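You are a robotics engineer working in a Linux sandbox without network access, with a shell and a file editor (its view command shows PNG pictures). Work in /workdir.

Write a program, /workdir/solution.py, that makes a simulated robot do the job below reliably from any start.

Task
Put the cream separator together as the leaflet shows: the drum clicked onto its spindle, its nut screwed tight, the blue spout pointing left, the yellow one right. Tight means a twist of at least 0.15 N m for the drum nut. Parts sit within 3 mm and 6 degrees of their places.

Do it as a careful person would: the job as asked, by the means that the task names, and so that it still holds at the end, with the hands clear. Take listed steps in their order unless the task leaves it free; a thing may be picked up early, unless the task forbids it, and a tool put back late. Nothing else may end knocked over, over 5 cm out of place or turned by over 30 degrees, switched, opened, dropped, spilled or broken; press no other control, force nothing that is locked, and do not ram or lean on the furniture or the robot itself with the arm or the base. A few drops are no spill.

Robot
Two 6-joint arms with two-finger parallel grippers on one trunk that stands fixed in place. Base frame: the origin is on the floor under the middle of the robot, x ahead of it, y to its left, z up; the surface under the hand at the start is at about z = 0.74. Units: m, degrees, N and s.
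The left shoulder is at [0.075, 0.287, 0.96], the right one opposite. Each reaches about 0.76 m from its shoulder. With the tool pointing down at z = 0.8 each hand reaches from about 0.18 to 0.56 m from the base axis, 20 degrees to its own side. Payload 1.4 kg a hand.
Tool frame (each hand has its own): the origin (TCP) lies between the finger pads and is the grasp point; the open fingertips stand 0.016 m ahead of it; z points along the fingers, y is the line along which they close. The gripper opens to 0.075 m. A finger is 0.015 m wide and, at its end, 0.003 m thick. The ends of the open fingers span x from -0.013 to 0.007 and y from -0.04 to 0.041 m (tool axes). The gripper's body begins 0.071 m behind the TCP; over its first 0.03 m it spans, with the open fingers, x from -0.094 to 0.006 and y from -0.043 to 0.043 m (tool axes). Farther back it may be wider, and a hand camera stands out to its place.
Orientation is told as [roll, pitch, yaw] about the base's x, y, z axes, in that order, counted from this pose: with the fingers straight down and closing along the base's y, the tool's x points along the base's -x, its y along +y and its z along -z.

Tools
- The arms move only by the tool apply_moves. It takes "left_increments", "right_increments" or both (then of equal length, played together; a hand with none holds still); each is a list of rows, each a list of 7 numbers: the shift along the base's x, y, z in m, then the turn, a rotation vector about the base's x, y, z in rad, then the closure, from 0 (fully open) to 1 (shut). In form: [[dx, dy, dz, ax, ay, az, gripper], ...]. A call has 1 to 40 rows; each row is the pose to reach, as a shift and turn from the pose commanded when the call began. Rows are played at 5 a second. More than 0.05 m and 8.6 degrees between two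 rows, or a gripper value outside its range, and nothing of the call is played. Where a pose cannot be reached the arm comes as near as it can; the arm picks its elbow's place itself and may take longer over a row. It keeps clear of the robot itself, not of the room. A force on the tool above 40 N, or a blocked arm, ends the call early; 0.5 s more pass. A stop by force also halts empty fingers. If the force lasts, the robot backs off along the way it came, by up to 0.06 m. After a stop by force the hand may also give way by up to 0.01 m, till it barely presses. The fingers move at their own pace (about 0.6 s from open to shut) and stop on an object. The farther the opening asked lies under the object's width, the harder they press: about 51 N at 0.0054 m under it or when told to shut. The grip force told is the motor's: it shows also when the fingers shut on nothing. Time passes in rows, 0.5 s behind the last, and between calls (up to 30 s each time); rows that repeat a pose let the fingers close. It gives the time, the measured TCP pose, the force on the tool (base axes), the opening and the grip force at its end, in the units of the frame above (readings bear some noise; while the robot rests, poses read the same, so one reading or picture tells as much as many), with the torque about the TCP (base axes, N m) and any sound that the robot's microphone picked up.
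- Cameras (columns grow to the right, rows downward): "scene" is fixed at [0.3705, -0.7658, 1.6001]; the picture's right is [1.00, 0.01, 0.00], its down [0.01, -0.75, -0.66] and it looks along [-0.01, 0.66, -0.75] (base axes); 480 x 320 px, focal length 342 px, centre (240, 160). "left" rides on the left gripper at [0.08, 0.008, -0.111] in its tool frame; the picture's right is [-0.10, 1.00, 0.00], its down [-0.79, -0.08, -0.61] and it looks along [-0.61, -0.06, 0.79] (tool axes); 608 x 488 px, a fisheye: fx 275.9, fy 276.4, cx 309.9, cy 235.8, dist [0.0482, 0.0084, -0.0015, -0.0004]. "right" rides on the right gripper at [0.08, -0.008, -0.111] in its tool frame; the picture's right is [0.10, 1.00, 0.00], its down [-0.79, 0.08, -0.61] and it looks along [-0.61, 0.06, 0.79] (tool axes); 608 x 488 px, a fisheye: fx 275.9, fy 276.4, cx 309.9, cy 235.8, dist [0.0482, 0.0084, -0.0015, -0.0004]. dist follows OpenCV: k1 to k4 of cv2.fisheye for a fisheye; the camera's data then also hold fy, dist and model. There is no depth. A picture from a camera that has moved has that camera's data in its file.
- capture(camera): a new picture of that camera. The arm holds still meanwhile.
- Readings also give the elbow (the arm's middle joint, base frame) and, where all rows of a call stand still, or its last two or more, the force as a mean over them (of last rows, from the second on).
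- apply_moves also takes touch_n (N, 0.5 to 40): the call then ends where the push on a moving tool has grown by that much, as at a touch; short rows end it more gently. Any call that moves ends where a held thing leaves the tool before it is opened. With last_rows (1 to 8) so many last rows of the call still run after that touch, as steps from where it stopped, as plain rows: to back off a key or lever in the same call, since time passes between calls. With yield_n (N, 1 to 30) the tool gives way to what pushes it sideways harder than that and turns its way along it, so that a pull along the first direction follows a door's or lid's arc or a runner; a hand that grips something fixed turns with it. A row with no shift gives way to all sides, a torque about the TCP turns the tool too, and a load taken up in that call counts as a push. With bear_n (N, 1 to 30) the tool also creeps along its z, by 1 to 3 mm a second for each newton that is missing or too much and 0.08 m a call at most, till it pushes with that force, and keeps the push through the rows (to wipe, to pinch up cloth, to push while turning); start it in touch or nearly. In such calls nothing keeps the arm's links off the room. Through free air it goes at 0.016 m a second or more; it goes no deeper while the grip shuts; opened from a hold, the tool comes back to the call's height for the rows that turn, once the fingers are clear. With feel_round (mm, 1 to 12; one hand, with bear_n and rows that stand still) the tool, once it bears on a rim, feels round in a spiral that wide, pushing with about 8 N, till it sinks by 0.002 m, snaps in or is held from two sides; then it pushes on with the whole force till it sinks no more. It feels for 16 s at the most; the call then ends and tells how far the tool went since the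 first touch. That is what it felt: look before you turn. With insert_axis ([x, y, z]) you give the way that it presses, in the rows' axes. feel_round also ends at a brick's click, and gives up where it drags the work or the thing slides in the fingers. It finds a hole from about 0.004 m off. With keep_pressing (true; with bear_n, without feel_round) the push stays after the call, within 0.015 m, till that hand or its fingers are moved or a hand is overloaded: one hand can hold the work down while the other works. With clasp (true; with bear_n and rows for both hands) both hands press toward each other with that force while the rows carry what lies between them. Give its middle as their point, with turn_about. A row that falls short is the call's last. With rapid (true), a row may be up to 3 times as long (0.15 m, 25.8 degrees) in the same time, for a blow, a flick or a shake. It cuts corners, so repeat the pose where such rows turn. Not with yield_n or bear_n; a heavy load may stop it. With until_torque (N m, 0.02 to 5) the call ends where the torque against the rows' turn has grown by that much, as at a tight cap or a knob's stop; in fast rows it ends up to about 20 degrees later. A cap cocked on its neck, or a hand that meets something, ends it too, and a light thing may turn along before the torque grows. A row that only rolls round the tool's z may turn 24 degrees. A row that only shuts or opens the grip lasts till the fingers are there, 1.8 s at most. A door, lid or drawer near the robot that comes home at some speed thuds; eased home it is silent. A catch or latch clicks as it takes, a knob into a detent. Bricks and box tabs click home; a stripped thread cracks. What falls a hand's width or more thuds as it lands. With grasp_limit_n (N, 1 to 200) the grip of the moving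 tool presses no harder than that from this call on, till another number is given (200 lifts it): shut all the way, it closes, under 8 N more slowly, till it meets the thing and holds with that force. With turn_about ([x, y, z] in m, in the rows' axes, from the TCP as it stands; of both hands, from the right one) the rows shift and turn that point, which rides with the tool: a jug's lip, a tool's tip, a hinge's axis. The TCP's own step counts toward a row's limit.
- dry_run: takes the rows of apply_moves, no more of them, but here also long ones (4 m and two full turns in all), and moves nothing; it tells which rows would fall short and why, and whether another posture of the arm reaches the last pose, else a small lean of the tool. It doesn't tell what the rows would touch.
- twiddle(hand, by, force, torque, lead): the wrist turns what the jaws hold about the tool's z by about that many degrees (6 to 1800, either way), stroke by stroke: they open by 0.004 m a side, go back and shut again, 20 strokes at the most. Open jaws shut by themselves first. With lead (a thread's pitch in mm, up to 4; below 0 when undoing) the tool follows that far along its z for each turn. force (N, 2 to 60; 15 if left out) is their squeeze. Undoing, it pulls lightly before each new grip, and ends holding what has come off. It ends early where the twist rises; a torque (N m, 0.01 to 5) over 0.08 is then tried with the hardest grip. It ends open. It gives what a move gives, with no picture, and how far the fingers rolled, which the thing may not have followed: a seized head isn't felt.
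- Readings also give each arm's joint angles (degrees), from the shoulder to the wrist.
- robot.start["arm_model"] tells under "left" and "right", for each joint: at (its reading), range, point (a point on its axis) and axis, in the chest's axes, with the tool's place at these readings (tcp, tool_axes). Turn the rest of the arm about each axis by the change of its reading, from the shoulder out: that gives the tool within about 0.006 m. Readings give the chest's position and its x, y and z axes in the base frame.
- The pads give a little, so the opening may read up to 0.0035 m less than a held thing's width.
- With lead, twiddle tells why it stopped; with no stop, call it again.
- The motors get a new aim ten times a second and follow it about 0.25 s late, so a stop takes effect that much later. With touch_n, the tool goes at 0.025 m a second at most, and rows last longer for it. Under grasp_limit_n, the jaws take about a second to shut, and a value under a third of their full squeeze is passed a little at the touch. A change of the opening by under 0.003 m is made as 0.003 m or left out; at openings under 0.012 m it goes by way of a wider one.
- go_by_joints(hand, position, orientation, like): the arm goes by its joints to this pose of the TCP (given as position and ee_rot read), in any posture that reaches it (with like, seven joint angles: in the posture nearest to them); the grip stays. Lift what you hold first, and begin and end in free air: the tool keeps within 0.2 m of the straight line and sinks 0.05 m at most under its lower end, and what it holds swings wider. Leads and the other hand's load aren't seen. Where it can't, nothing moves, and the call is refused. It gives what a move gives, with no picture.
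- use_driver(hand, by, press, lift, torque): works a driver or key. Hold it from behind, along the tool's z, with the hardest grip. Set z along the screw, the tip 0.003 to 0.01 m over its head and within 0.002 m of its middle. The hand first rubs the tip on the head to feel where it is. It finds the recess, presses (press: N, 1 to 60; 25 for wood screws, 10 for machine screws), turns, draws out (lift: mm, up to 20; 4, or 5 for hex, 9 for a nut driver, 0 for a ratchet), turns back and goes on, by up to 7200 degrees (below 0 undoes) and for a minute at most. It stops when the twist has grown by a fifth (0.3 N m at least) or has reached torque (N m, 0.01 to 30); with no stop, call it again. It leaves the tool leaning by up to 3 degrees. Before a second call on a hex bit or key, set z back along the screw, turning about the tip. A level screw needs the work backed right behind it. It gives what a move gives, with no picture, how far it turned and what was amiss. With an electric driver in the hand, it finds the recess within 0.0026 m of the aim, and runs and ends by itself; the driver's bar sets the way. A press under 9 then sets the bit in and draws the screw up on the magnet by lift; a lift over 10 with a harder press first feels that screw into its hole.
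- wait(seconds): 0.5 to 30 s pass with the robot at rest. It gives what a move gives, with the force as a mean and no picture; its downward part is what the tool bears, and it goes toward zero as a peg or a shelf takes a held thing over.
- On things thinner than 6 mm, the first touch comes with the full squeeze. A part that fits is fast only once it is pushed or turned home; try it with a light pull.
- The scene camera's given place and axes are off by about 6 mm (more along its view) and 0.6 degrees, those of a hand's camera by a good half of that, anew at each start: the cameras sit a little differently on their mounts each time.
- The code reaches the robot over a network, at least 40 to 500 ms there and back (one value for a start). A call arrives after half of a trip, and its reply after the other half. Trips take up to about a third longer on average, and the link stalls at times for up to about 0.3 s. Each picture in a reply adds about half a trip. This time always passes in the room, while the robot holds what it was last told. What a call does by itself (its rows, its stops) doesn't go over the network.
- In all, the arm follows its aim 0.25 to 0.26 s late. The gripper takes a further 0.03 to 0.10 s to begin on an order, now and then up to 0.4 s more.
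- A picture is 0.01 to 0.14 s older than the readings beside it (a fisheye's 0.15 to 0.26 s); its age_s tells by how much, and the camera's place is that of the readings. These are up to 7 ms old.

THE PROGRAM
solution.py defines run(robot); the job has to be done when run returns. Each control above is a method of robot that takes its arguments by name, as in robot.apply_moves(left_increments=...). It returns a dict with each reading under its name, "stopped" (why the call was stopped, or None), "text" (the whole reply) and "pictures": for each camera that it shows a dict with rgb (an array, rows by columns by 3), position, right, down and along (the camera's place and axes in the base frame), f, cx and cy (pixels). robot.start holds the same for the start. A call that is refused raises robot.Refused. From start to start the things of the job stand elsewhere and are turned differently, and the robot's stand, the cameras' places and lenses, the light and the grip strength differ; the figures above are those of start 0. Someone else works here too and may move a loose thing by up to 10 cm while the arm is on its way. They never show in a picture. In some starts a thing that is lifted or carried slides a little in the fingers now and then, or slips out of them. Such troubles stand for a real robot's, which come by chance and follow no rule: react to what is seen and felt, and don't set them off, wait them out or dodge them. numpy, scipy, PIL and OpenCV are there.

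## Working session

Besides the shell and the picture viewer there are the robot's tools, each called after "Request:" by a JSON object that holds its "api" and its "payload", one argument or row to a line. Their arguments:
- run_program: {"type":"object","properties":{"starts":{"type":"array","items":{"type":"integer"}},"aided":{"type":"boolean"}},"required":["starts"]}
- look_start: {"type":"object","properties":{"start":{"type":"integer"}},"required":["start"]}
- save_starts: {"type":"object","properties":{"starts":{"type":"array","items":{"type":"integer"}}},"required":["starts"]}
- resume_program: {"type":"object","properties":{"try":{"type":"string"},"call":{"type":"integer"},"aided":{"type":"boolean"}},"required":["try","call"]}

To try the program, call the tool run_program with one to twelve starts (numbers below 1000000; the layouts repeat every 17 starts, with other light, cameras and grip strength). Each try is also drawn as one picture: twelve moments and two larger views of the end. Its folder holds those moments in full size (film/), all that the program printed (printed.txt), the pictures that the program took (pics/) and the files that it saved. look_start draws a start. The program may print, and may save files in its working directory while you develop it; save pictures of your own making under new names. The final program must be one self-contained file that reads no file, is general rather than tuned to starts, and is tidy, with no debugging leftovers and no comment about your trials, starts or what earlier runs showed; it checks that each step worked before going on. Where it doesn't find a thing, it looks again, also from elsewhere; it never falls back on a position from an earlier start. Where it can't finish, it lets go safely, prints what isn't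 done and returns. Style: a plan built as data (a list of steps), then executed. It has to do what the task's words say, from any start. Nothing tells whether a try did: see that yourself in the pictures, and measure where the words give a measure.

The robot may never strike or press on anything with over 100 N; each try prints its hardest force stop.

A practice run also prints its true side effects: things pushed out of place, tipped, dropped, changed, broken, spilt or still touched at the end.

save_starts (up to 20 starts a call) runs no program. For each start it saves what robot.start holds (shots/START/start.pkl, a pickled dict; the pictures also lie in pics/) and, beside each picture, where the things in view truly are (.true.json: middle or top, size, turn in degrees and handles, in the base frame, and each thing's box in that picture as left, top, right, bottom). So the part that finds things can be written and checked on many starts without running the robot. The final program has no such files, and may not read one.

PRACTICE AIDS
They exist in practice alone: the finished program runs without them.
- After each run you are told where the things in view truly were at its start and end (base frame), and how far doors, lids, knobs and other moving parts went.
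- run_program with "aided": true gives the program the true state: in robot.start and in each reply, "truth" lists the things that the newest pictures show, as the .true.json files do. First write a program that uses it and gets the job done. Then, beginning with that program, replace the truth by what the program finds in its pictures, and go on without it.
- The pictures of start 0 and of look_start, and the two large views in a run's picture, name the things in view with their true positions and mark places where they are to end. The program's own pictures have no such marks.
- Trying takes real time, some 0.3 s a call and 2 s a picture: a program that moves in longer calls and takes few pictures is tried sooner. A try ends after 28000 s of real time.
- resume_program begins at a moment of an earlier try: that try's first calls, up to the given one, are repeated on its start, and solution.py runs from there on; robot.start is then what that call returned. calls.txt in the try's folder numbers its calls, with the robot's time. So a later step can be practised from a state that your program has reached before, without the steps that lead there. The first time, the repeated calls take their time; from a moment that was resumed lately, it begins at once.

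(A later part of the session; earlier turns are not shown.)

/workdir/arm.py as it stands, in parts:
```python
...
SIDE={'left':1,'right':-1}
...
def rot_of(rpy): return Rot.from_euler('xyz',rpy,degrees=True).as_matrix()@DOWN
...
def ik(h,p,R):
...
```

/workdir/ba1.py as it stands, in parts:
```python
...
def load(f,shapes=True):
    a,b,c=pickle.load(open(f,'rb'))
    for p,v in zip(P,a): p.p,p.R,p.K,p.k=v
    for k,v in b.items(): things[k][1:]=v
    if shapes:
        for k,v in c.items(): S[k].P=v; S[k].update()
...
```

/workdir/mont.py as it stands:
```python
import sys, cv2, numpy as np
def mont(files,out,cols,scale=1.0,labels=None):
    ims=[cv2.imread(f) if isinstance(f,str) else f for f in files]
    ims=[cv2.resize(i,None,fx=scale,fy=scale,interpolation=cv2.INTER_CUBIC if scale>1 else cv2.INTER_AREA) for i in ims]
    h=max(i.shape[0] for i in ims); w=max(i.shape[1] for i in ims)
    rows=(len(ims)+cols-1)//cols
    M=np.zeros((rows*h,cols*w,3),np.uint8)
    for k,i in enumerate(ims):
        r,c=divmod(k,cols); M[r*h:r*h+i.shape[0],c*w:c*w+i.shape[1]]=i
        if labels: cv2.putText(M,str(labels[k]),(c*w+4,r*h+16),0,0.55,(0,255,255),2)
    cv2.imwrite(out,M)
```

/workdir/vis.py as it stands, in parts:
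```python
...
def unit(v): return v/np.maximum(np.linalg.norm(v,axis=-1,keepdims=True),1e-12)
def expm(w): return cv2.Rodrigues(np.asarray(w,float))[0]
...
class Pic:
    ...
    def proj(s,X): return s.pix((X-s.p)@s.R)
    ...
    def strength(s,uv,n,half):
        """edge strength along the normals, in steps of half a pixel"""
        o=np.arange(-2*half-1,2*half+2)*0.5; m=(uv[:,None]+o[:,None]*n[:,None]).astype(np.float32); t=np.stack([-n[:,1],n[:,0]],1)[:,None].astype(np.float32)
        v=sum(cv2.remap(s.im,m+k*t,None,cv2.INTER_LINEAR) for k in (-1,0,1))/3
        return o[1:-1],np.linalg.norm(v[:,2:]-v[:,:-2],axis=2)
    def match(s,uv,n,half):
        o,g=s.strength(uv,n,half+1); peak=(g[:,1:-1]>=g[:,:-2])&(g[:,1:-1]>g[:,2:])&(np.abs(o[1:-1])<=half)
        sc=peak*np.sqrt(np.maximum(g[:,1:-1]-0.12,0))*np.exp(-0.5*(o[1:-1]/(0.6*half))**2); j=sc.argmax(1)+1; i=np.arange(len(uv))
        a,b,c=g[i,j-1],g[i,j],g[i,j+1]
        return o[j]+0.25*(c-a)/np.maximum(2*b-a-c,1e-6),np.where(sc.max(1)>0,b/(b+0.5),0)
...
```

View /workdir/v/a.png

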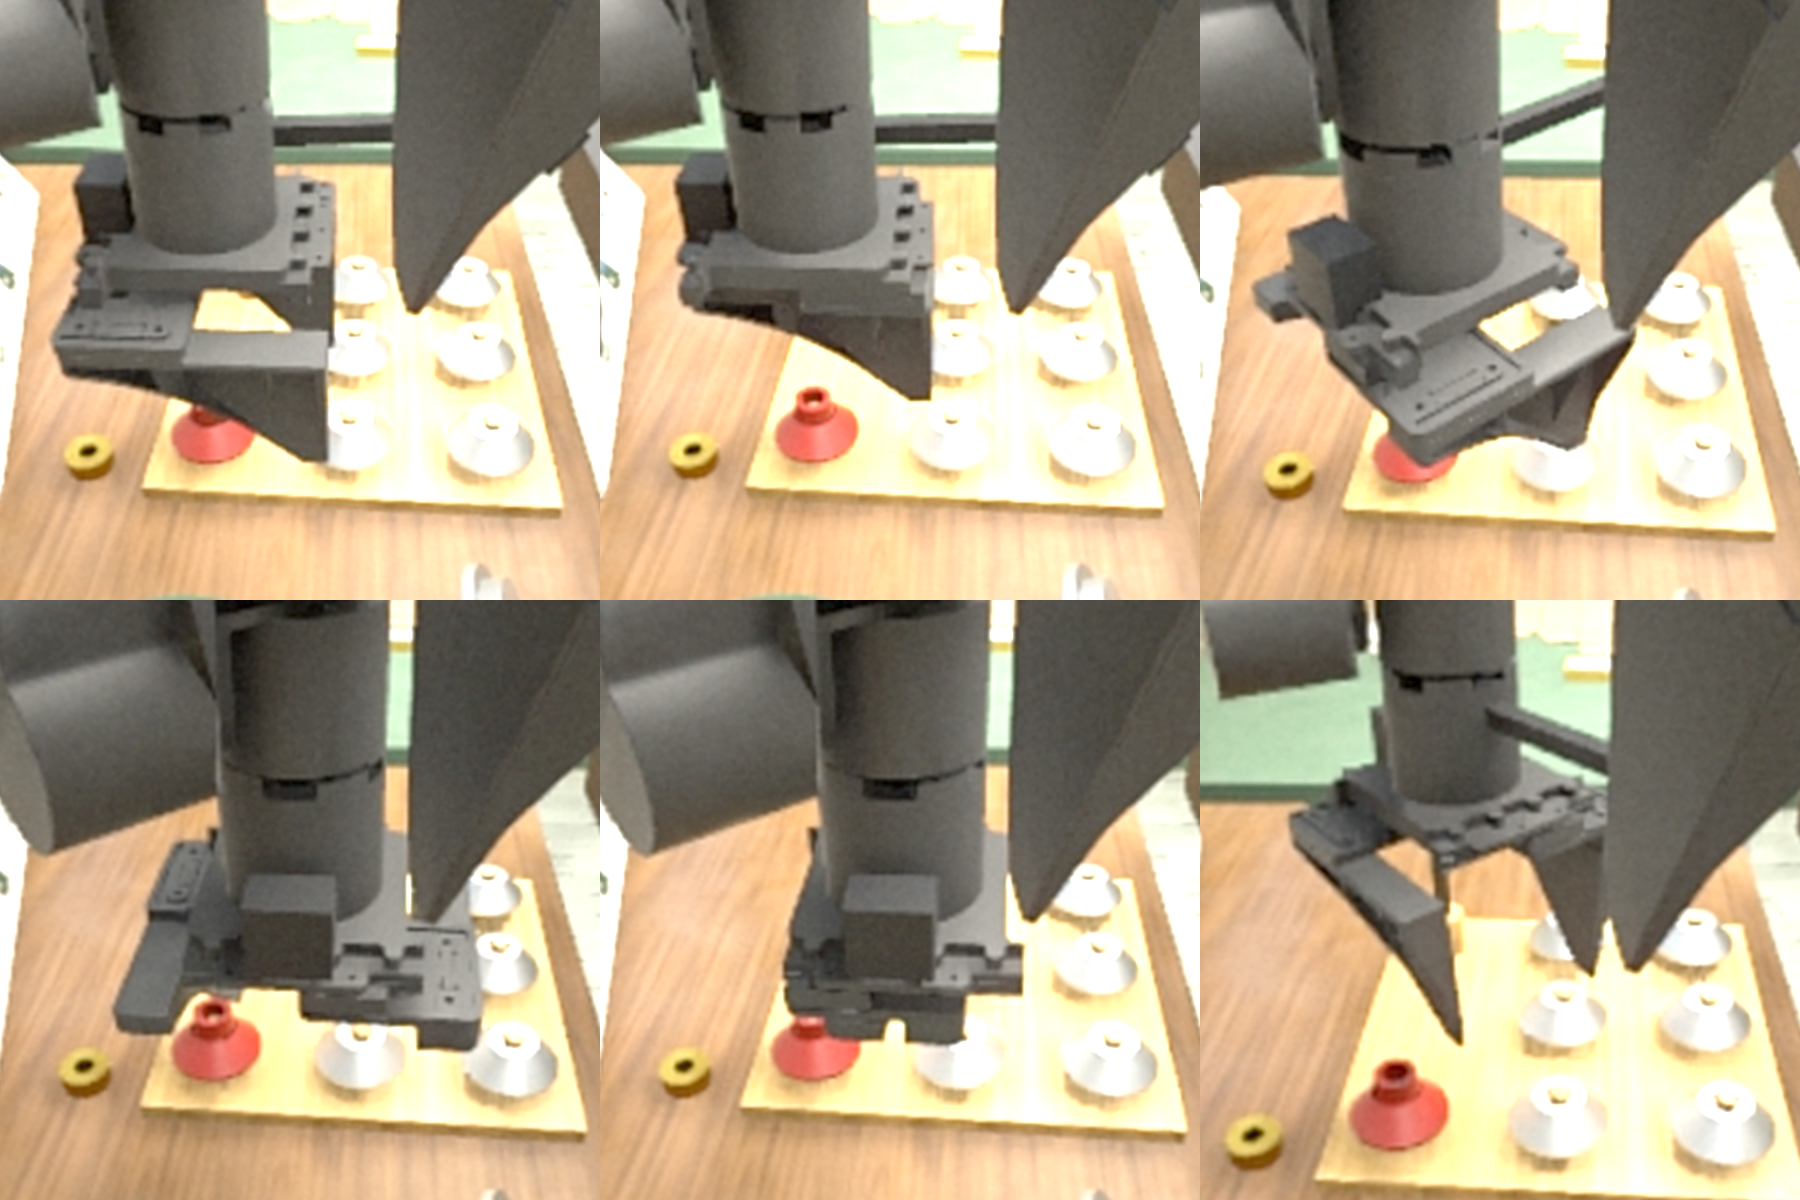

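```bash
cd /workdir && python cal1.py | grep -A1 ' all ' ; cat > tri.py <<'EOF'
from vis import *
from arm import *
import pickle
from scipy.optimize import least_squares
np.set_printoptions(suppress=True,linewidth=200,precision=1)
L=pickle.load(open('runs/006_start0/log.pkl','rb')); C=[e for e in L if e['kind']=='cap'][4:]
P=Pic(C[0]['pic']); P.K[2:]-=0.5
cp=np.array([80,7.7,-111])/1000; cR=Rot.from_matrix([[-0.09817,-0.78715,-0.60889],[0.99517,-0.07745,-0.06033],[0.00033,-0.61187,0.79096]]).as_matrix()
P.p=cp; P.R=cR
print([c['r']['left_width'] for c in C[:6]])
W={0:0.075,2:C[2]['r']['left_width'],4:0.0}
pts={'Ltip':(-1,{0:(296,77),2:(370,71),4:(452,63)}),'Lback':(-1,{0:(309,112),2:(381,105)}),'Lkink':(-1,{0:(246,140),2:(327,135),4:(421,135)}),'Lcorner':(-1,{0:(91,300),2:(181,300),4:(292,305)}),
'Lroot':(-1,{0:(76,335),2:(168,339),4:(286,344)}),'Linroot':(-1,{0:(176,342),2:(286,347)}),'Lstep':(-1,{0:(193,300),2:(300,302),4:(428,297)}),
'Rtip':(1,{0:(618,52),2:(542,57),4:(458,63)}),'Rback':(1,{0:(611,85),2:(537,90)}),'Rkink':(1,{0:(672,118),2:(584,122),4:(483,128)}),'Rcorner':(1,{0:(823,243),2:(727,263),4:(606,283)}),'Rroot':(1,{0:(875,335),2:(762,358),4:(622,372)}),'Rstep':(1,{0:(723,272),2:(604,285),4:(470,295)}),
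'Rslide':(1,{0:(467,360),4:(215,358)})}
for k,(s,o) in pts.items():
    f=lambda x:np.concatenate([P.proj(x+[0,s*W[g]/2,0])-((np.array(uv)+.5)/2.2-.5+[100,170]) for g,uv in o.items()])
    r=least_squares(f,[0,0,-0.02]); print(k,r.x*1000,r.fun)
EOF
python tri.py
```

```text
left all 122 mad [0.25 0.63 0.23 0.04 0.07 0.1 ]
    off [ 0.75  0.15 -0.15 -0.5   2.39  0.08] mount [-3.45  1.68 -0.48] [ 0.05  0.22 -0.03] flex [0.   0.04 0.02 0.3  0.27 0.  ] base [-2.25 -1.72 -0.29] [-0.04 -0.4  -0.02] lash [-0.35 -0.04 -0.02 -0.07 -0.24 -0.23]
--
right all 93 mad [0.21 0.38 0.2  0.05 0.05 0.09]
    off [ 0.12  0.35  0.17 -0.21  0.57 -0.01] mount [-2.27 -1.16  0.01] [ 0.33 -0.17  0.02] flex [ 0.    0.04 -0.02  0.27  0.34 -0.  ] base [-0.1  -0.08 -1.96] [-0.07 -0.91  0.  ] lash [-0.41 -0.05 -0.04 -0.04 -0.25 -0.19]
[0.075, 0.0561, 0.0381, 0.0189, 0.0, 0.075]
Ltip [10.2 -1.4 10.5] [-0.1  0.4  0.3 -0.3 -0.2 -0.1]
Lback [-0.3 -0.9 11.4] [-0.  -0.1  0.   0.1]
Lkink [  9.2  -7.6 -13.1] [-0.1  1.8  0.6  0.9 -0.5 -2.5]
Lcorner [ 10.4 -24.9 -56.1] [-0.2  0.5  0.3  1.1 -0.1 -1.6]
Lroot [ 10.8 -24.2 -63.7] [-0.4  0.5  0.7  0.6 -0.3 -1. ]
Linroot [  8.8  -5.9 -62.9] [-0.   0.8 -0.  -0.8]
Lstep [ 11.1  -4.  -56.5] [-0.3  1.   0.6 -0.5 -0.3 -0.4]
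Rtip [ 9.4  0.1 11.4] [ 0.3 -0.2 -0.6 -0.   0.3  0.3]
Rback [-1.4 -0.8 14. ] [-0.  -0.1  0.   0.1]
Rkink [ 10.    5.2 -16.1] [ 0.5 -1.1 -1.   0.2  0.6  0.9]
Rcorner [  6.8  22.9 -51.8] [ 1.3  3.2 -1.4  0.2  0.4 -3.2]
Rroot [  9.8  21.7 -70.9] [ 0.4  0.  -0.8 -1.   0.4  0.9]
Rstep [ 10.6   2.2 -56.4] [ 0.4 -0.1 -0.7 -0.   0.3  0.1]
Rslide [  8.1 -36.1 -65.3] [-0.1 -1.2 -0.   1.3]
```

```bash
cd /workdir && cat > fing.py <<'EOF'
from vis import *
from arm import *
import pickle
from scipy.optimize import least_squares
from mont import mont
np.set_printoptions(suppress=True,linewidth=200,precision=2)
sets=[]
def mk(pic,r,h):
    P=Pic(pic); P.K[2:]-=0.5; R=rot_of(r[h+'_ee_rot']); P.cp=R.T@(P.p0-r[h+'_position']); P.cR=R.T@P.R0; P.w=r[h+'_width']; P.h=h; return P
for s in (0,6):
    L=pickle.load(open(f'runs/006_start{s}/log.pkl','rb')); C=[e for e in L if e['kind']=='cap'][4:]
    for h in SIDE: sets.append([mk(e['pic'],e['r'],h) for e in C if e['h']==h and e['r'][h+'_width']>0.01])
for s in range(1,17):
    st=pickle.load(open(f'shots/{s}/start.pkl','rb'))
    if s!=6:
        for h in SIDE: sets.append([mk(st['pictures'][h],st,h)])
N={h:(np.mean([S[0].cp for S in sets if S[0].h==h],0),Rot.from_matrix([S[0].cR for S in sets if S[0].h==h]).mean().as_matrix()) for h in SIDE}
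for h in SIDE: print(h,N[h][0]*1000,np.std([S[0].cp for S in sets if S[0].h==h],0)*1000,np.round(N[h][1],5).tolist(),np.degrees(np.std([Rot.from_matrix(S[0].cR@N[h][1].T).as_rotvec() for S in sets if S[0].h==h],0)))
# vertices: tip outer front, kink, corner, tip back, back root
V0=np.array([[6.5,1.7,11.5],[6.5,6.5,-14.5],[6.5,24,-55],[-4,0,12],[-45,0,-45]])/1000; V=V0.copy()
E=[(0,1,0.1,0.85,8),(1,2,0.12,0.8,14),(3,4,0.05,0.7,14),(0,3,0.3,0.8,3)]
M=np.zeros((len(sets),6))
def pts(P,m,V):
    P.p=N[P.h][0]+m[:3]; P.R=expm(m[3:])@N[P.h][1]; X=[];T=[]
    for s in (-1,1):
        W=V*[1,s,1]+[0,s*P.w/2,0]
        for a,b,u0,u1,n in E[:3]:
            u=np.linspace(u0,u1,n)[:,None]; X.append(W[a]+u*(W[b]-W[a])); T.append(np.tile(W[b]-W[a],(n,1)))
        X.append([W[0]*[1,0,1]+[0,s*(P.w/2+0.0007),0]]); T.append([[0,.01,0]])
    X=np.vstack(X);T=np.vstack(T); uv=P.proj(X); t=unit(P.proj(X+T*0.01)-uv); return uv,np.stack([t[:,1],-t[:,0]],1)
rng=np.random.default_rng(0)
for i,S in enumerate(sets):
    P=S[0]; uv,n=pts(P,M[i],V); o,g=P.strength(uv,n,24); g=cv2.GaussianBlur(g/(g+1.5),(0,0),sigmaX=2,sigmaY=0.1)
    J=np.stack([((pts(P,M[i]+e*1e-5,V)[0]-uv)*n).sum(1)/1e-5 for e in np.eye(6)],1); sig=np.array([.003]*3+[.005]*3); mu=np.zeros(6); Lc=np.diag(sig)
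    for it in range(10):
        x=mu+rng.normal(size=(1500,6))@Lc.T; j=np.clip(np.rint((x@J.T+24)*2).astype(int),0,len(o)-1); sc=g[np.arange(len(g)),j].mean(1)-0.001*((x/sig)**2).sum(1)
        e=x[np.argsort(-sc)[:40]]; mu=e.mean(0); Lc=np.linalg.cholesky(np.cov(e.T)*1.3+np.diag(sig**2)*1e-4)
    M[i]=mu
for half in (4,3,2,2,2):
    n0=15+M.size; H=np.zeros((n0,n0)); b=np.zeros(n0); rr=[]
    for i,S in enumerate(sets):
        for P in S:
            uv,n=pts(P,M[i],V); d,w=P.match(uv,n,half); w=w/(1+(d/max(.4,half/4))**2)/.5**2; rr.append(d)
            J=np.stack([((pts(P,M[i],V+e.reshape(5,3)*1e-5)[0]-uv)*n).sum(1)/1e-5 for e in np.eye(15)]+[((pts(P,M[i]+e*1e-5,V)[0]-uv)*n).sum(1)/1e-5 for e in np.eye(6)],1)
            c=np.r_[:15,15+6*i+np.arange(6)]; H[np.ix_(c,c)]+=J.T@(J*w[:,None]); b[c]+=J.T@(w*d)
    sv=np.full((5,3),.003); sig=np.r_[sv.ravel(),np.tile([.003]*3+[.005]*3,len(sets))]
    H+=np.diag(sig**-2); b-=np.r_[(V-V0).ravel(),M.ravel()]/sig**2; x=np.linalg.solve(H,b); V+=x[:15].reshape(5,3); M+=x[15:].reshape(-1,6)
    print(half,np.median(np.abs(rr)))
print(V*1000); print(np.median(rr,0)); print(M[:4]*([1000]*3+[57.3]*3)); print(M.std(0)*([1000]*3+[57.3]*3),M.mean(0)*([1000]*3+[57.3]*3))
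print(np.corrcoef(M[:,0],[S[0].cp[0]-N[S[0].h][0][0] for S in sets])[0,1],np.corrcoef(M[:,1],[S[0].cp[1]-N[S[0].h][0][1] for S in sets])[0,1])
ims=[]
for i,k in [(0,0),(0,3),(5,0),(8,0)]:
    P=sets[i][k]; im=cv2.resize(np.ascontiguousarray(P.rgb[170:370,100:520,::-1]),None,fx=2.2,fy=2.2,interpolation=cv2.INTER_CUBIC)
    for u,v in (pts(P,M[i],V)[0]-[100,170]+.5)*2.2-.5: cv2.circle(im,(int(round(u)),int(round(v))),1,(255,0,255),-1)
    ims.append(im)
mont(ims,'v/a.png',2)
EOF
python fing.py
```

```text
left [  80.55    7.95 -111.09] [0.56 0.57 0.32] [[-0.09754, -0.78711, -0.60905], [0.99523, -0.07711, -0.05974], [5e-05, -0.61197, 0.79088]] [0.06 0.06 0.05]
right [  80.43   -8.07 -110.93] [0.7  0.61 0.16] [[0.09766, -0.78711, -0.60903], [0.99522, 0.07712, 0.05992], [-0.00019, -0.61197, 0.79088]] [0.07 0.05 0.06]
4 0.42125896736979485
3 0.15212532132863998
2 0.12608669698238373
2 0.125170037150383
2 0.12321006506681442
[[  6.14   2.76  14.35]
 [  6.34   7.41 -12.37]
 [  6.44  25.04 -54.56]
 [ -6.39  -0.17  14.06]
 [-51.91   1.96 -39.03]]
[ 0.06  0.08  0.06  0.06  0.04  0.05  0.04  0.02  0.03  0.    0.01 -0.   -0.    0.    0.   -0.   -0.01 -0.02  0.01  0.04  0.01  0.01 -0.49 -0.28 -0.06  0.1   0.26  0.25  0.21  0.12  0.05 -0.03 -0.1
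 -0.1  -0.24 -0.32  0.01  0.1   0.07  0.06  0.04  0.04  0.07  0.01  0.07  0.01  0.03  0.02  0.01  0.04  0.04  0.02  0.04 -0.   -0.01  0.    0.    0.02 -0.01  0.59  0.25  0.05 -0.1  -0.27 -0.3  -0.2
 -0.21 -0.24 -0.05 -0.04 -0.01  0.05  0.18  0.02]
[[-3.15  0.57  0.23  0.04  0.2  -0.42]
 [-2.32 -1.57  1.16  0.35 -0.04 -0.22]
 [-2.59  1.3  -1.23 -0.08 -0.17 -0.19]
 [-1.45  2.11  1.32  0.13 -0.17  0.17]]
[3.   1.78 3.31 0.18 0.15 0.13] [ 0.29  0.55 -0.4  -0.05 -0.   -0.04]
-0.023938301967203746 -0.2482293858938275
```

View /workdir/v/a.png

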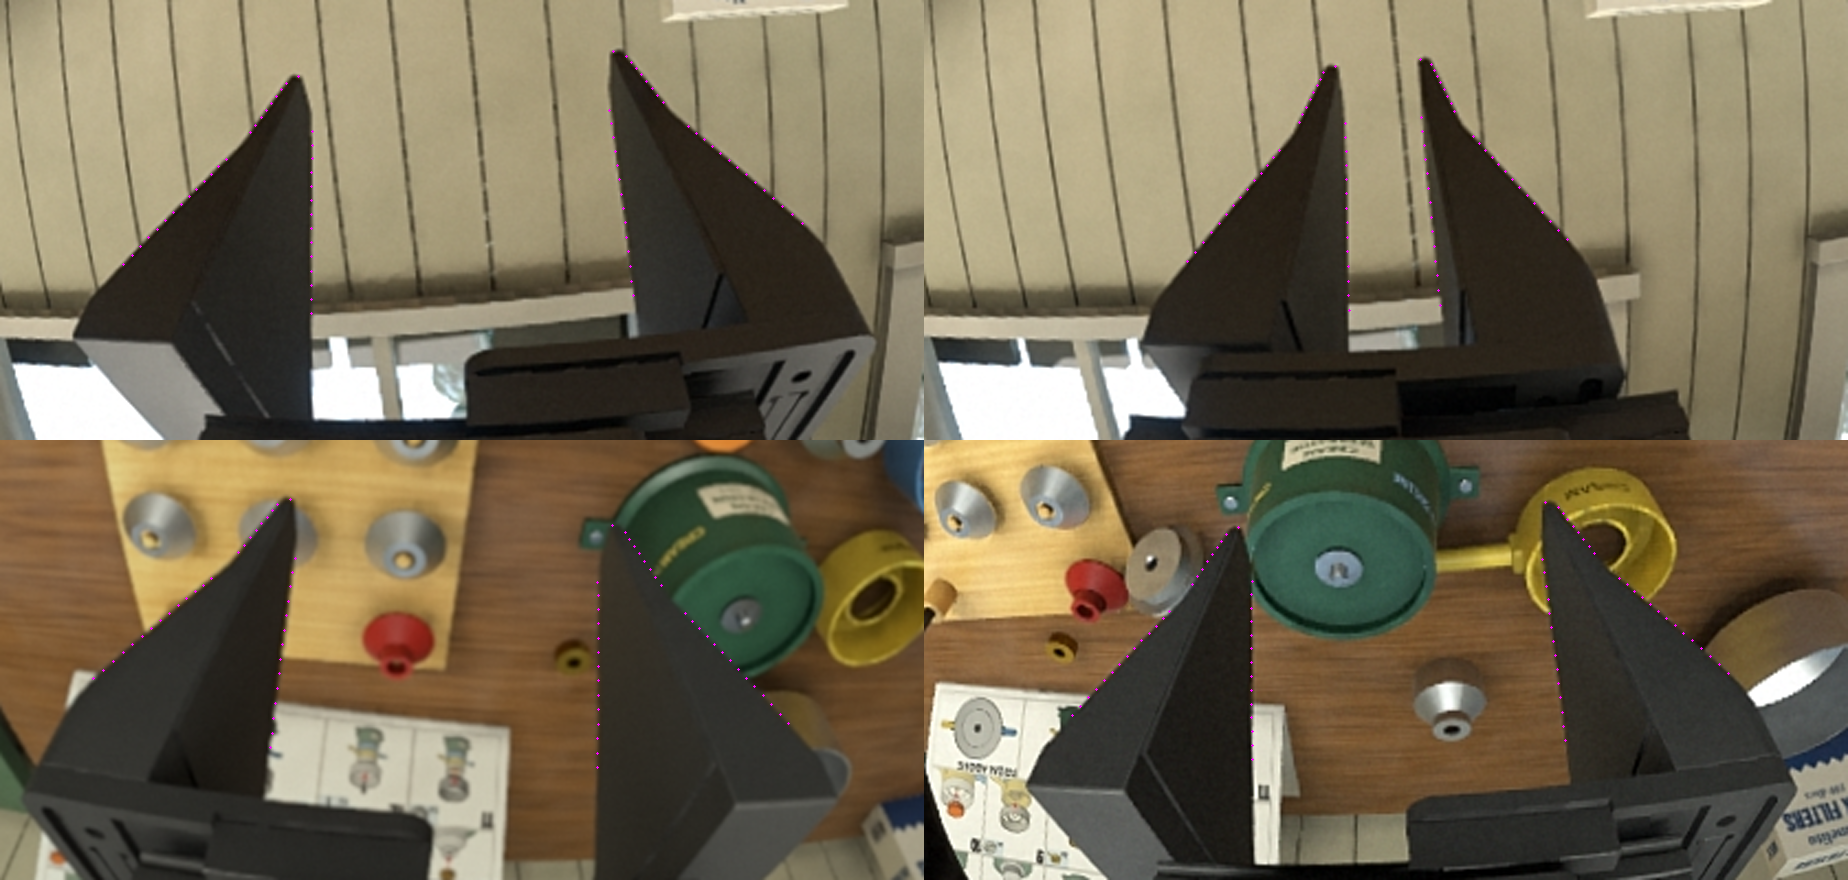

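```bash
cd /workdir && python -c "
from mont import *
mont([cv2.rotate(cv2.imread(f'shots/{s}/pics/000_right.png'),cv2.ROTATE_180)[70:] for s in range(17)],'v/a.png',4,0.8,labels=list(range(17)))
mont([cv2.imread(f'shots/{s}/pics/000_scene.png') for s in range(17)],'v/b.png',4,1,labels=list(range(17)))"
```

```text
(no output)
```

View /workdir/v/b.png

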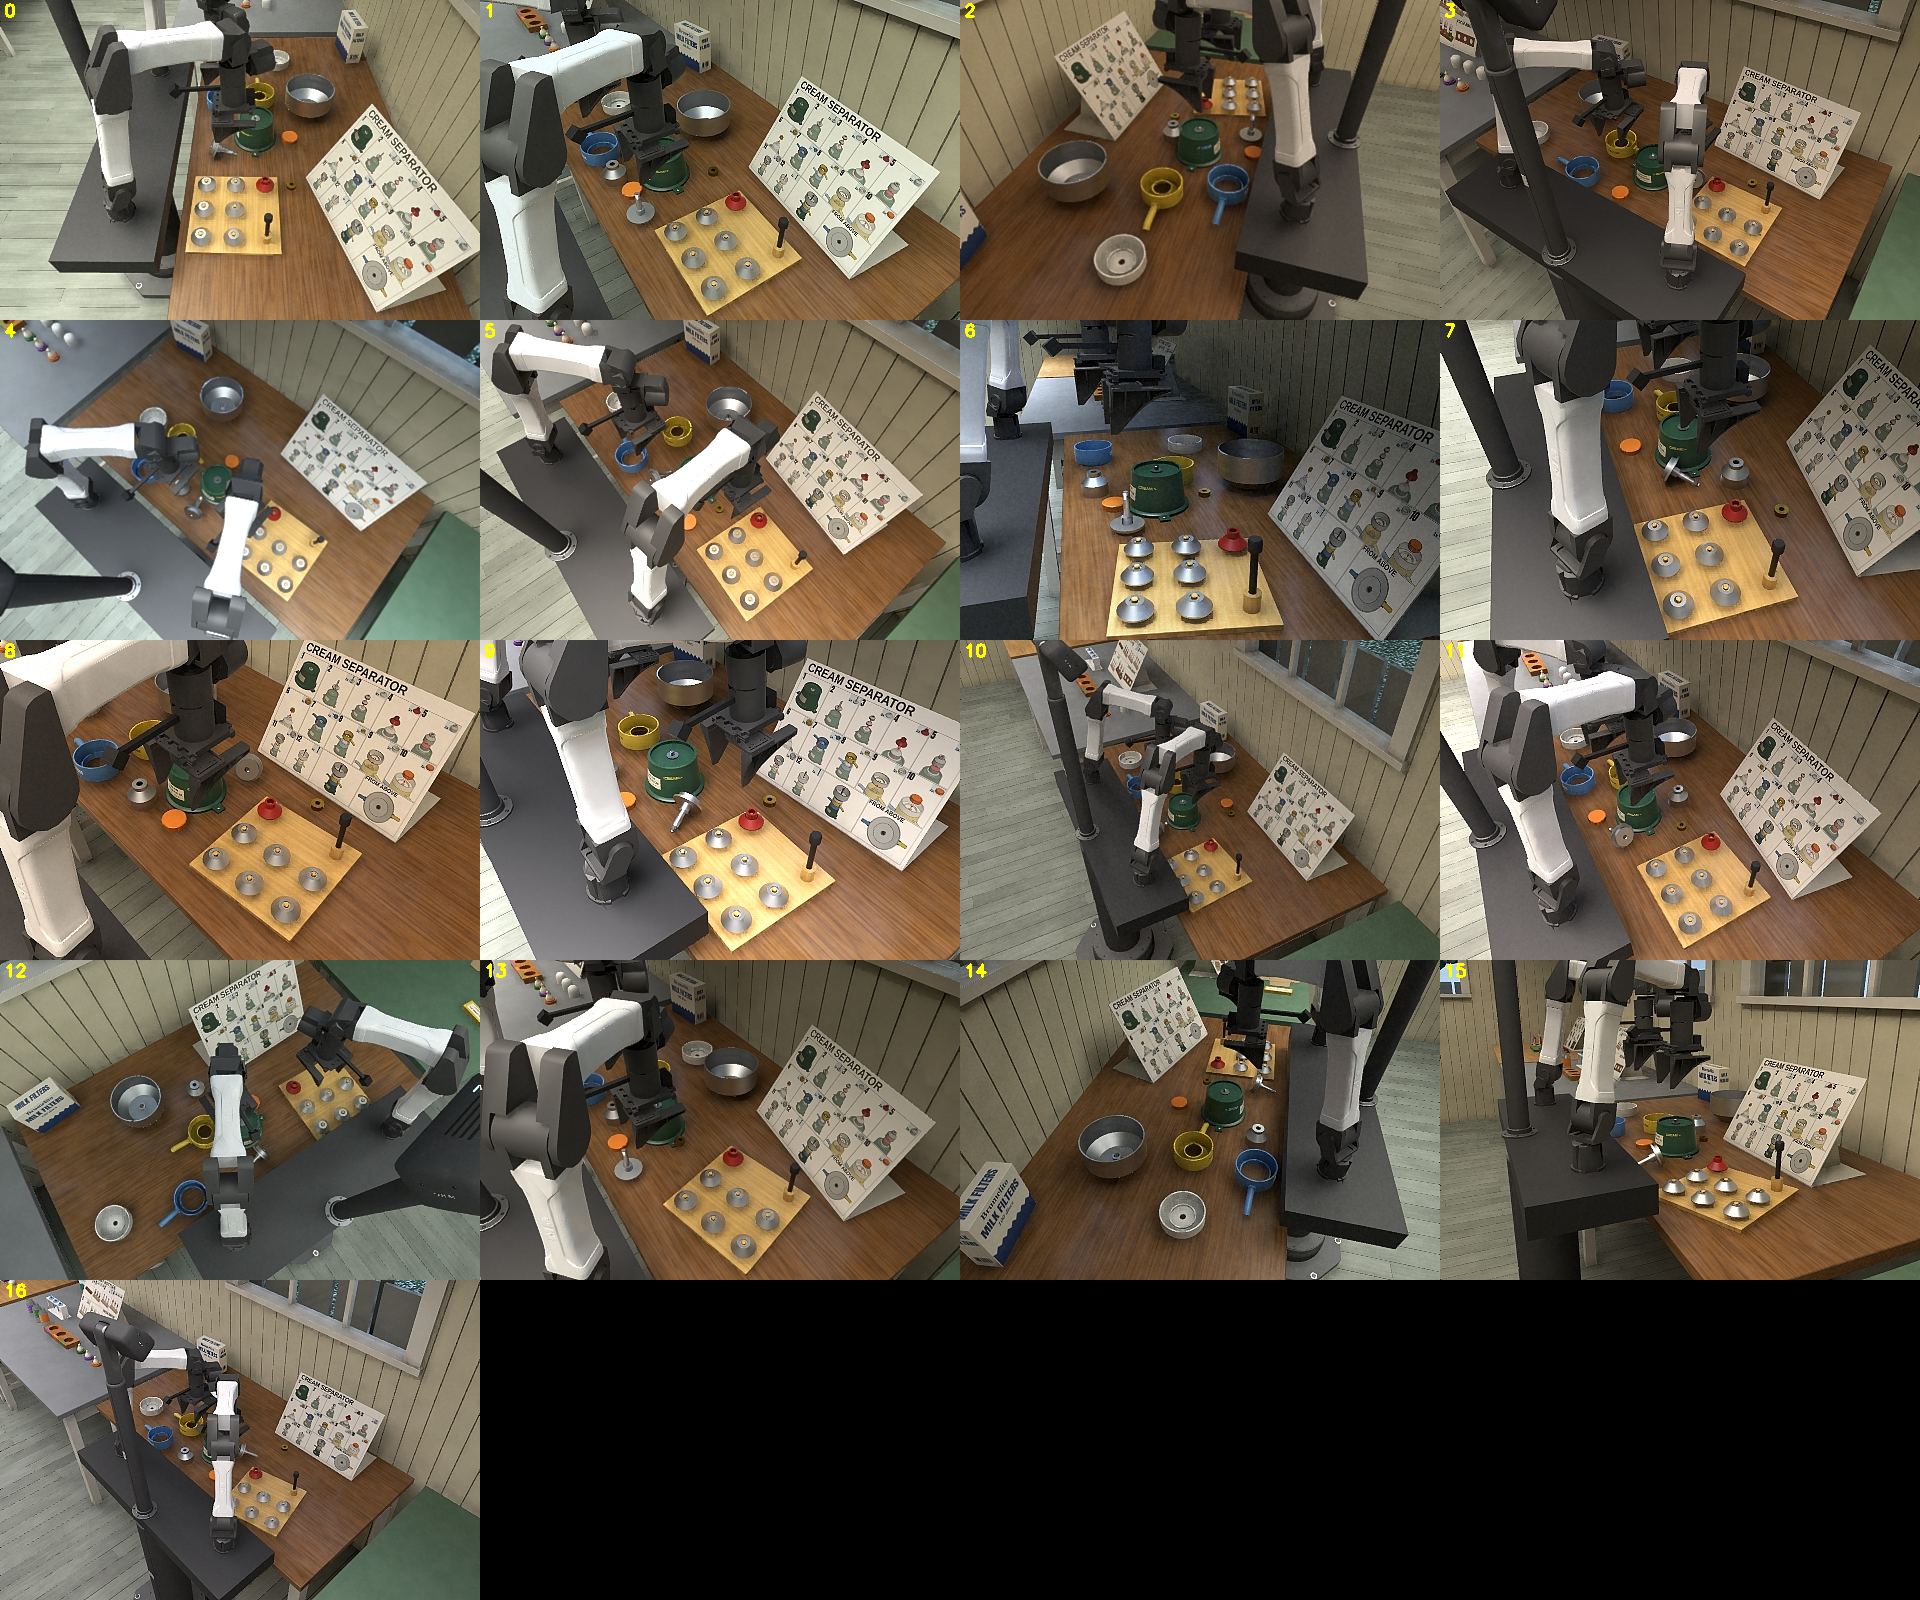

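```bash
cd /workdir && cat > t1.py <<'EOF'
from vis import *
from arm import *
import pickle
np.set_printoptions(suppress=True,linewidth=200,precision=2)
for s in (0,6):
    L=pickle.load(open(f'runs/006_start{s}/log.pkl','rb'))
    for e in L[1:9]+L[-24:-12]:
        h=e['h']; r=e['r']; R=rot_of(r[h+'_ee_rot']); p=np.array(r[h+'_position']); q=np.degrees(ik(h,p,R))
        if e['kind']=='cap':
            P=Pic(e['pic']); print(s,'cap',h,R.T@(P.p0-p)*1000,P.p0*1000,e['pic'].get('age_s'))
        else: print(s,e['kind'],r['t'],p*1000,r[h+'_ee_rot'],q,r[h+'_joint angles'],np.degrees(ik(h,*e['cmd'])))
print(e['pic'].keys(), e['pic']['position'],e['pic']['right'])
L=pickle.load(open(f'runs/005_start0/log.pkl','rb'))
for h in SIDE:
    O=np.array([rot_of(e['r'][h+'_ee_rot']).T@(np.array(e['pic']['position'])-e['r'][h+'_position'])*1000 for e in L if e['kind']=='cap' and e['h']==h]); print(h,O.mean(0),O.std(0))
    O=np.array([np.degrees(ik(h,np.array(e['r'][h+'_position']),rot_of(e['r'][h+'_ee_rot'])))-np.delete(e['r'][h+'_joint angles'],2) for e in L]); print(O.mean(0),O.std(0))
for s in range(17):
    st=pickle.load(open(f'shots/{s}/start.pkl','rb')); print(s,st['left_position'],st['left_ee_rot'],st['right_position'],st['right_ee_rot'],st['chest position'])
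EOF
python t1.py
```

```text
0 move 5.4 [392.4 103.7 922.2] [0.2, -9.2, -29.6] [30.61 27.14 83.1  60.56 90.36  0.99] [30.6, 27.2, 0.0, 83.0, 60.6, 90.4, 1.0] [30.45 28.36 81.79 59.86 90.08  0.44]
0 cap left [  79.41    8.1  -111.1 ] [ 312.6  157.9 1019.2] 0.19
0 wait 6.9 [392.8 103.7 922.3] [0.2, -9.2, -29.8] [30.59 27.22 82.97 60.62 90.33  0.78] [30.6, 27.2, 0.0, 83.0, 60.6, 90.4, 0.8] [30.45 28.36 81.79 59.86 90.08  0.44]
0 cap left [  79.63    7.66 -111.03] [ 312.8  157.9 1019.2] 0.189
0 wait 9.9 [393.2 103.6 922.4] [0.2, -9.3, -29.8] [30.57 27.21 82.96 60.54 90.32  0.76] [30.6, 27.2, 0.0, 82.9, 60.6, 90.4, 0.8] [30.45 28.36 81.79 59.86 90.08  0.44]
0 cap left [  79.58    7.7  -111.1 ] [ 313.1  157.9 1019.2] 0.18
0 wait 15.8 [393.8 103.4 922.6] [0.2, -9.4, -29.7] [30.55 27.25 82.85 60.51 90.34  0.84] [30.6, 27.3, 0.0, 82.8, 60.6, 90.4, 0.8] [30.45 28.36 81.79 59.86 90.08  0.44]
0 cap left [  79.43    7.73 -111.14] [ 313.6  157.6 1019.3] 0.189
0 cap left [  79.56    7.66 -110.54] [315.5 358.2 936.9] 0.194
0 move 259.6 [451.6 352.1 947.1] [-0.5, -58.6, 0.9] [-10.74  -6.87 136.93  -8.24  81.12  -5.17] [-10.8, -6.9, 0.0, 136.9, -8.1, 81.1, -5.2] [-10.57  -8.03 138.32  -9.87  80.86  -5.33]
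0 cap left [  79.45    7.57 -110.65] [315.7 358.5 936.9] 0.186
0 move 261.8 [451.7 352.1 947.1] [-0.4, -58.8, 0.8] [-10.73  -6.9  137.13  -8.6   81.12  -5.19] [-10.7, -6.9, 0.0, 137.1, -8.6, 81.1, -5.2] [-10.57  -8.03 138.32  -9.87  80.86  -5.33]
0 cap left [  79.53    7.42 -110.53] [315.9 358.4 936.3] 0.168
0 move 263.9 [451.6 352.1 946.9] [-0.2, -58.8, 0.6] [-10.7   -6.91 137.19  -8.66  81.17  -5.28] [-10.7, -6.9, 0.0, 137.2, -8.6, 81.1, -5.3] [-10.57  -8.03 138.32  -9.87  80.86  -5.33]
0 cap left [  79.51    7.54 -110.66] [315.7 358.6 936.2] 0.193
0 move 266.1 [451.5 352.1 946.9] [-0.1, -58.8, 0.5] [-10.69  -6.94 137.21  -8.66  81.2   -5.32] [-10.7, -6.9, 0.0, 137.2, -8.6, 81.1, -5.4] [-10.57  -8.03 138.32  -9.87  80.86  -5.33]
0 cap left [  79.83    7.69 -110.59] [315.5 358.8 935.9] 0.195
0 move 268.5 [451.4 352.2 946.8] [-0.1, -58.8, 0.4] [-10.76  -6.93 137.23  -8.67  81.06  -5.41] [-10.8, -6.9, 0.0, 137.2, -8.6, 81.1, -5.4] [-10.57  -8.03 138.32  -9.87  80.86  -5.33]
0 cap left [  79.75    7.56 -110.65] [315.4 359.  935.9] 0.173
0 move 271.7 [ 449.  -353.2  945.1] [1.0, -58.5, -1.9] [-10.93  -7.18 137.64  -8.56  81.32  -4.76] [-10.9, -7.2, 0.0, 137.7, -8.6, 81.3, -4.8] [-10.57  -8.03 138.32  -9.87  80.86  -5.33]
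6 move 5.5 [391.6 102.  920.7] [-0.4, -8.9, -29.4] [30.61 27.51 82.91 60.67 89.79  1.2 ] [30.6, 27.5, 0.0, 83.0, 60.6, 89.8, 1.2] [30.45 28.36 81.79 59.86 90.08  0.44]
6 cap left [  80.57    7.82 -111.16] [ 311.5  157.  1018. ] 0.186
6 wait 7.4 [392.  102.  920.8] [-0.4, -9.0, -29.6] [30.59 27.49 82.92 60.59 89.76  0.98] [30.6, 27.5, 0.0, 82.9, 60.6, 89.8, 1.0] [30.45 28.36 81.79 59.86 90.08  0.44]
6 cap left [  80.59    7.38 -111.23] [ 311.7  157.  1018. ] 0.192
6 wait 10.8 [392.6 102.  921.1] [-0.4, -9.1, -29.6] [30.55 27.5  82.83 60.57 89.75  0.94] [30.5, 27.5, 0.0, 82.9, 60.6, 89.8, 0.9] [30.45 28.36 81.79 59.86 90.08  0.44]
6 cap left [  80.68    7.23 -111.21] [ 312.   157.  1018.1] 0.197
6 wait 17.1 [393.1 102.  921.3] [-0.4, -9.2, -29.6] [30.52 27.49 82.79 60.51 89.75  0.9 ] [30.5, 27.5, 0.0, 82.7, 60.6, 89.8, 0.9] [30.45 28.36 81.79 59.86 90.08  0.44]
6 cap left [  80.43    7.28 -111.14] [ 312.6  157.  1018.1] 0.189
6 cap left [  80.25    7.56 -111.54] [313.5 356.3 933.6] 0.187
6 move 282.9 [450.4 350.5 943.8] [-0.3, -58.5, 1.0] [-10.29  -6.83 137.68  -8.98  81.79  -4.89] [-10.3, -6.8, 0.0, 137.7, -9.0, 81.8, -4.9] [-10.57  -8.03 138.32  -9.87  80.86  -5.33]
6 cap left [  80.35    7.71 -111.45] [313.3 356.4 933.5] 0.188
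6 move 285.4 [450.3 350.5 943.7] [-0.3, -58.5, 1.0] [-10.29  -6.84 137.71  -9.01  81.79  -4.89] [-10.3, -6.8, 0.0, 137.7, -9.0, 81.8, -4.9] [-10.57  -8.03 138.32  -9.87  80.86  -5.33]
6 cap left [  80.35    7.71 -111.45] [313.2 356.4 933.4] 0.202
6 move 287.9 [450.1 350.5 943.6] [-0.3, -58.5, 1.0] [-10.3   -6.87 137.76  -9.03  81.78  -4.89] [-10.3, -6.9, 0.0, 137.7, -9.0, 81.7, -4.9] [-10.57  -8.03 138.32  -9.87  80.86  -5.33]
6 cap left [  80.3     7.71 -111.37] [313.1 356.4 933.3] 0.189
6 move 290.4 [450.  350.5 943.6] [-0.3, -58.5, 1.0] [-10.3   -6.89 137.78  -9.02  81.78  -4.9 ] [-10.4, -6.9, 0.0, 137.8, -9.0, 81.7, -4.9] [-10.57  -8.03 138.32  -9.87  80.86  -5.33]
6 cap left [  80.3     7.71 -111.37] [313.  356.4 933.3] 0.18
6 move 293.2 [449.9 350.5 943.6] [-0.4, -58.5, 1.0] [-10.37  -6.91 137.79  -9.01  81.63  -4.93] [-10.4, -6.9, 0.0, 137.8, -9.0, 81.7, -4.9] [-10.57  -8.03 138.32  -9.87  80.86  -5.33]
6 cap left [  80.44    7.71 -111.41] [312.8 356.6 933.2] 0.203
6 move 296.7 [ 449.8 -352.5  947. ] [1.2, -58.5, -2.2] [-10.74  -7.25 137.22  -8.09  81.53  -4.5 ] [-10.8, -7.3, 0.0, 137.2, -8.1, 81.5, -4.5] [-10.57  -8.03 138.32  -9.87  80.86  -5.33]Traceback (most recent call last):
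  File "/workdir/t1.py", line 12, in <module>
    print(e['pic'].keys(), e['pic']['position'],e['pic']['right'])
          ~^^^^^^^
KeyError: 'pic'
```

```bash
cd /workdir && sed -i '/print(e\[.pic.\].keys/d' t1.py && python t1.py | tail -21; python - <<'EOF'
import json,glob
import numpy as np
for s in range(17):
    tr={}
    for c in ['scene','left','right']:
        for t in json.load(open(f'/workdir/shots/{s}/pics/000_{c}.true.json'))['things']: tr[(t['name'],tuple(t['centre']))]=t
    print(s,' '.join(f"{t['name'].split()[-1][:5] if 'spout' not in t['name'] else t['name'][:4]}({t['centre'][0]:.2f},{t['centre'][1]:.2f}"+(f",{t['yaw']:.0f}" if 'spout' in t['name'] or t['tilt']>5 else '')+')' for t in sorted(tr.values(),key=lambda t:t['name']) if t['name']!='cone disc'))
EOF
```

```text
left [  79.72    7.61 -110.99] [0.5  0.63 0.75]
[-0.    0.   -0.01  0.    0.    0.01] [0.04 0.05 0.06 0.05 0.05 0.06]
right [  79.94   -7.11 -110.77] [0.35 0.47 0.2 ]
[ 0.    0.01 -0.01  0.03  0.02  0.01] [0.03 0.05 0.06 0.06 0.05 0.05]
0 [0.2573, 0.0947, 0.999] [-0.1, -0.7, -0.5] [0.3018, -0.1396, 0.9985] [0.6, -0.1, 0.6] [-0.0001, -0.0001, 0.96]
1 [0.2941, 0.1553, 0.9992] [-0.7, -0.1, -0.4] [0.3103, -0.1215, 0.9991] [0.2, -0.3, 0.7] [0.0, 0.0001, 0.9599]
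2 [0.31, 0.1232, 0.999] [-0.1, -0.3, -0.6] [0.2971, -0.1495, 0.9986] [0.6, 0.0, 0.7] [0.0001, -0.0, 0.9599]
3 [0.2634, 0.0781, 0.9995] [0.1, -0.8, -0.6] [0.3016, -0.1528, 1.0011] [-0.2, -1.2, 0.2] [0.0001, 0.0, 0.9599]
4 [0.2587, 0.0894, 0.9982] [0.0, -0.4, -0.7] [0.2982, -0.1469, 0.9986] [0.6, 0.0, 0.6] [-0.0, 0.0001, 0.9599]
5 [0.2596, 0.0768, 0.9998] [-0.7, 0.2, -0.6] [0.3504, -0.2313, 0.9991] [0.7, -0.2, 0.3] [-0.0001, 0.0001, 0.96]
6 [0.2557, 0.091, 0.9989] [-0.7, 0.1, -0.7] [0.2964, -0.1499, 0.9985] [0.6, 0.1, 0.7] [-0.0, -0.0001, 0.9601]
7 [0.3007, 0.1415, 0.999] [-0.6, 0.0, -0.6] [0.2903, -0.1611, 0.9986] [0.7, 0.2, 0.6] [-0.0001, 0.0, 0.96]
8 [0.256, 0.0939, 0.9989] [-0.4, -0.1, -0.6] [0.3202, -0.2307, 1.0294] [0.4, -0.3, 0.3] [-0.0, -0.0001, 0.9599]
9 [0.2659, 0.0641, 0.9995] [-0.2, -0.5, -0.6] [0.3007, -0.304, 0.9967] [-0.7, 1.1, 0.1] [0.0, -0.0, 0.9601]
10 [0.2571, 0.0859, 0.9992] [-0.7, 0.2, -0.4] [0.3115, -0.1153, 0.9993] [0.8, 0.0, 0.4] [0.0001, 0.0, 0.9601]
11 [0.2703, 0.0434, 0.9998] [-0.1, -0.7, -0.6] [0.2862, -0.1698, 0.998] [0.6, 0.2, 0.4] [0.0002, 0.0, 0.96]
12 [0.3115, 0.1244, 0.9991] [0.4, -0.7, -0.6] [0.2836, -0.1796, 0.9979] [-0.4, -0.6, 0.4] [0.0, 0.0002, 0.96]
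13 [0.2958, 0.1504, 1.022] [-1.0, -0.2, -0.7] [0.2588, -0.0888, 0.9983] [0.0, -0.5, 0.5] [-0.0001, -0.0001, 0.9599]
14 [0.2645, 0.0697, 1.0001] [-0.1, -0.7, -0.6] [0.3301, -0.2145, 0.9983] [0.5, 0.0, 0.2] [0.0, 0.0001, 0.96]
15 [0.3046, 0.1362, 0.9985] [0.0, -0.3, -0.6] [0.2983, -0.1453, 0.9984] [0.5, 0.2, 0.6] [0.0001, -0.0001, 0.9601]
16 [0.2934, 0.1604, 0.9983] [0.3, -0.4, -0.5] [0.2662, -0.0498, 1.0183] [0.7, 0.3, 0.7] [0.0, -0.0, 0.96]
0 crea(0.42,0.31,93) botto(0.30,-0.00,-9) hood(0.28,0.13) nut(0.51,-0.13) chamb(0.50,0.52) float(0.52,0.07) tank(0.60,0.23) skim(0.28,0.29,91) stopp(0.43,-0.32) disc(0.43,-0.14)
1 crea(0.48,0.29,90) botto(0.33,-0.03) hood(0.33,0.14) nut(0.57,0.00) chamb(0.48,0.47) float(0.35,0.06) tank(0.67,0.20) skim(0.34,0.30,90) stopp(0.54,-0.32) disc(0.55,-0.14)
2 crea(0.40,0.27,92) botto(0.21,-0.09) hood(0.46,-0.02) nut(0.49,-0.13) chamb(0.41,0.46) float(0.19,-0.00) tank(0.62,0.27) skim(0.23,0.21,89) stopp(0.44,-0.38) disc(0.40,-0.21)
3 crea(0.46,0.17,-83) botto(0.47,-0.10,-57) hood(0.63,0.10) nut(0.55,-0.27) chamb(0.32,0.52) float(0.27,0.07) tank(0.59,0.41) skim(0.27,0.26,85) stopp(0.46,-0.36) disc(0.46,-0.18)
4 crea(0.45,0.23,-100) botto(0.29,0.04,91) hood(0.31,0.13) nut(0.45,-0.09) chamb(0.44,0.42) float(0.52,0.06) tank(0.68,0.25) skim(0.28,0.33,88) stopp(0.46,-0.38) disc(0.46,-0.20)
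5 crea(0.46,0.23,104) botto(0.32,0.07,2) hood(0.49,-0.13) nut(0.40,-0.15) chamb(0.38,0.46) float(0.29,-0.12) tank(0.67,0.14) skim(0.29,0.24,78) stopp(0.47,-0.44) disc(0.47,-0.26)
6 crea(0.46,0.21,105) botto(0.32,-0.08) hood(0.27,0.14) nut(0.53,0.05) chamb(0.57,0.42) float(0.30,0.04) tank(0.66,0.09) skim(0.28,0.43,80) stopp(0.47,-0.40) disc(0.50,-0.23)
7 crea(0.38,0.29,100) botto(0.32,-0.02,-39) hood(0.44,-0.05) nut(0.49,-0.18) chamb(0.47,0.48) float(0.23,0.14) tank(0.60,0.29) skim(0.24,0.41,93) stopp(0.38,-0.34) disc(0.39,-0.17)
8 crea(0.53,0.14,-91) botto(0.65,-0.06,-19) hood(0.39,0.04) nut(0.68,-0.26) chamb(0.49,0.47) float(0.41,-0.07) tank(0.71,0.26) skim(0.38,0.25,86) stopp(0.59,-0.38) disc(0.57,-0.20)
9 crea(0.39,0.23,74) botto(0.29,-0.14,-155) hood(0.23,0.11) nut(0.50,-0.21) chamb(0.34,0.48) float(0.22,-0.01) tank(0.60,0.30) skim(0.21,0.26,87) stopp(0.41,-0.43) disc(0.41,-0.25)
10 crea(0.43,0.27,71) botto(0.24,0.00,105) hood(0.25,0.12) nut(0.54,-0.04) chamb(0.29,0.51) float(0.56,0.02) tank(0.65,0.28) skim(0.25,0.31,96) stopp(0.39,-0.36) disc(0.37,-0.18)
11 crea(0.38,0.19,98) botto(0.26,-0.07,70) hood(0.49,-0.03) nut(0.45,-0.13) chamb(0.30,0.48) float(0.23,0.03) tank(0.62,0.23) skim(0.23,0.25,97) stopp(0.48,-0.42) disc(0.48,-0.24)
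12 crea(0.42,0.24,86) botto(0.24,0.10,123) hood(0.58,0.14) nut(0.43,-0.35,88) chamb(0.31,0.60) float(0.42,-0.01) tank(0.62,0.34) skim(0.24,0.39,97) stopp(0.38,-0.34) disc(0.38,-0.16)
13 crea(0.49,0.37,96) botto(0.26,0.03) hood(0.31,0.24) nut(0.42,0.04,-43) chamb(0.69,0.38) float(0.28,0.13) tank(0.69,0.17) skim(0.30,0.42,73) stopp(0.54,-0.27) disc(0.50,-0.10)
14 crea(0.40,0.20,-95) botto(0.23,-0.11,169) hood(0.24,0.14) nut(0.44,-0.12) chamb(0.39,0.43) float(0.51,0.03) tank(0.61,0.30) skim(0.23,0.31,86) stopp(0.42,-0.39) disc(0.42,-0.21)
15 crea(0.43,0.27,92) botto(0.27,-0.08,168) hood(0.55,0.17) nut(0.53,0.07) chamb(0.38,0.49) float(0.33,0.09) tank(0.74,0.26) skim(0.26,0.30,88) stopp(0.50,-0.36) disc(0.42,-0.20)
16 crea(0.42,0.37,89) botto(0.49,0.03,-88) hood(0.28,0.20) nut(0.64,-0.05) chamb(0.37,0.58) float(0.30,0.03) tank(0.60,0.39) skim(0.27,0.40,87) stopp(0.47,-0.26) disc(0.42,-0.09)
```

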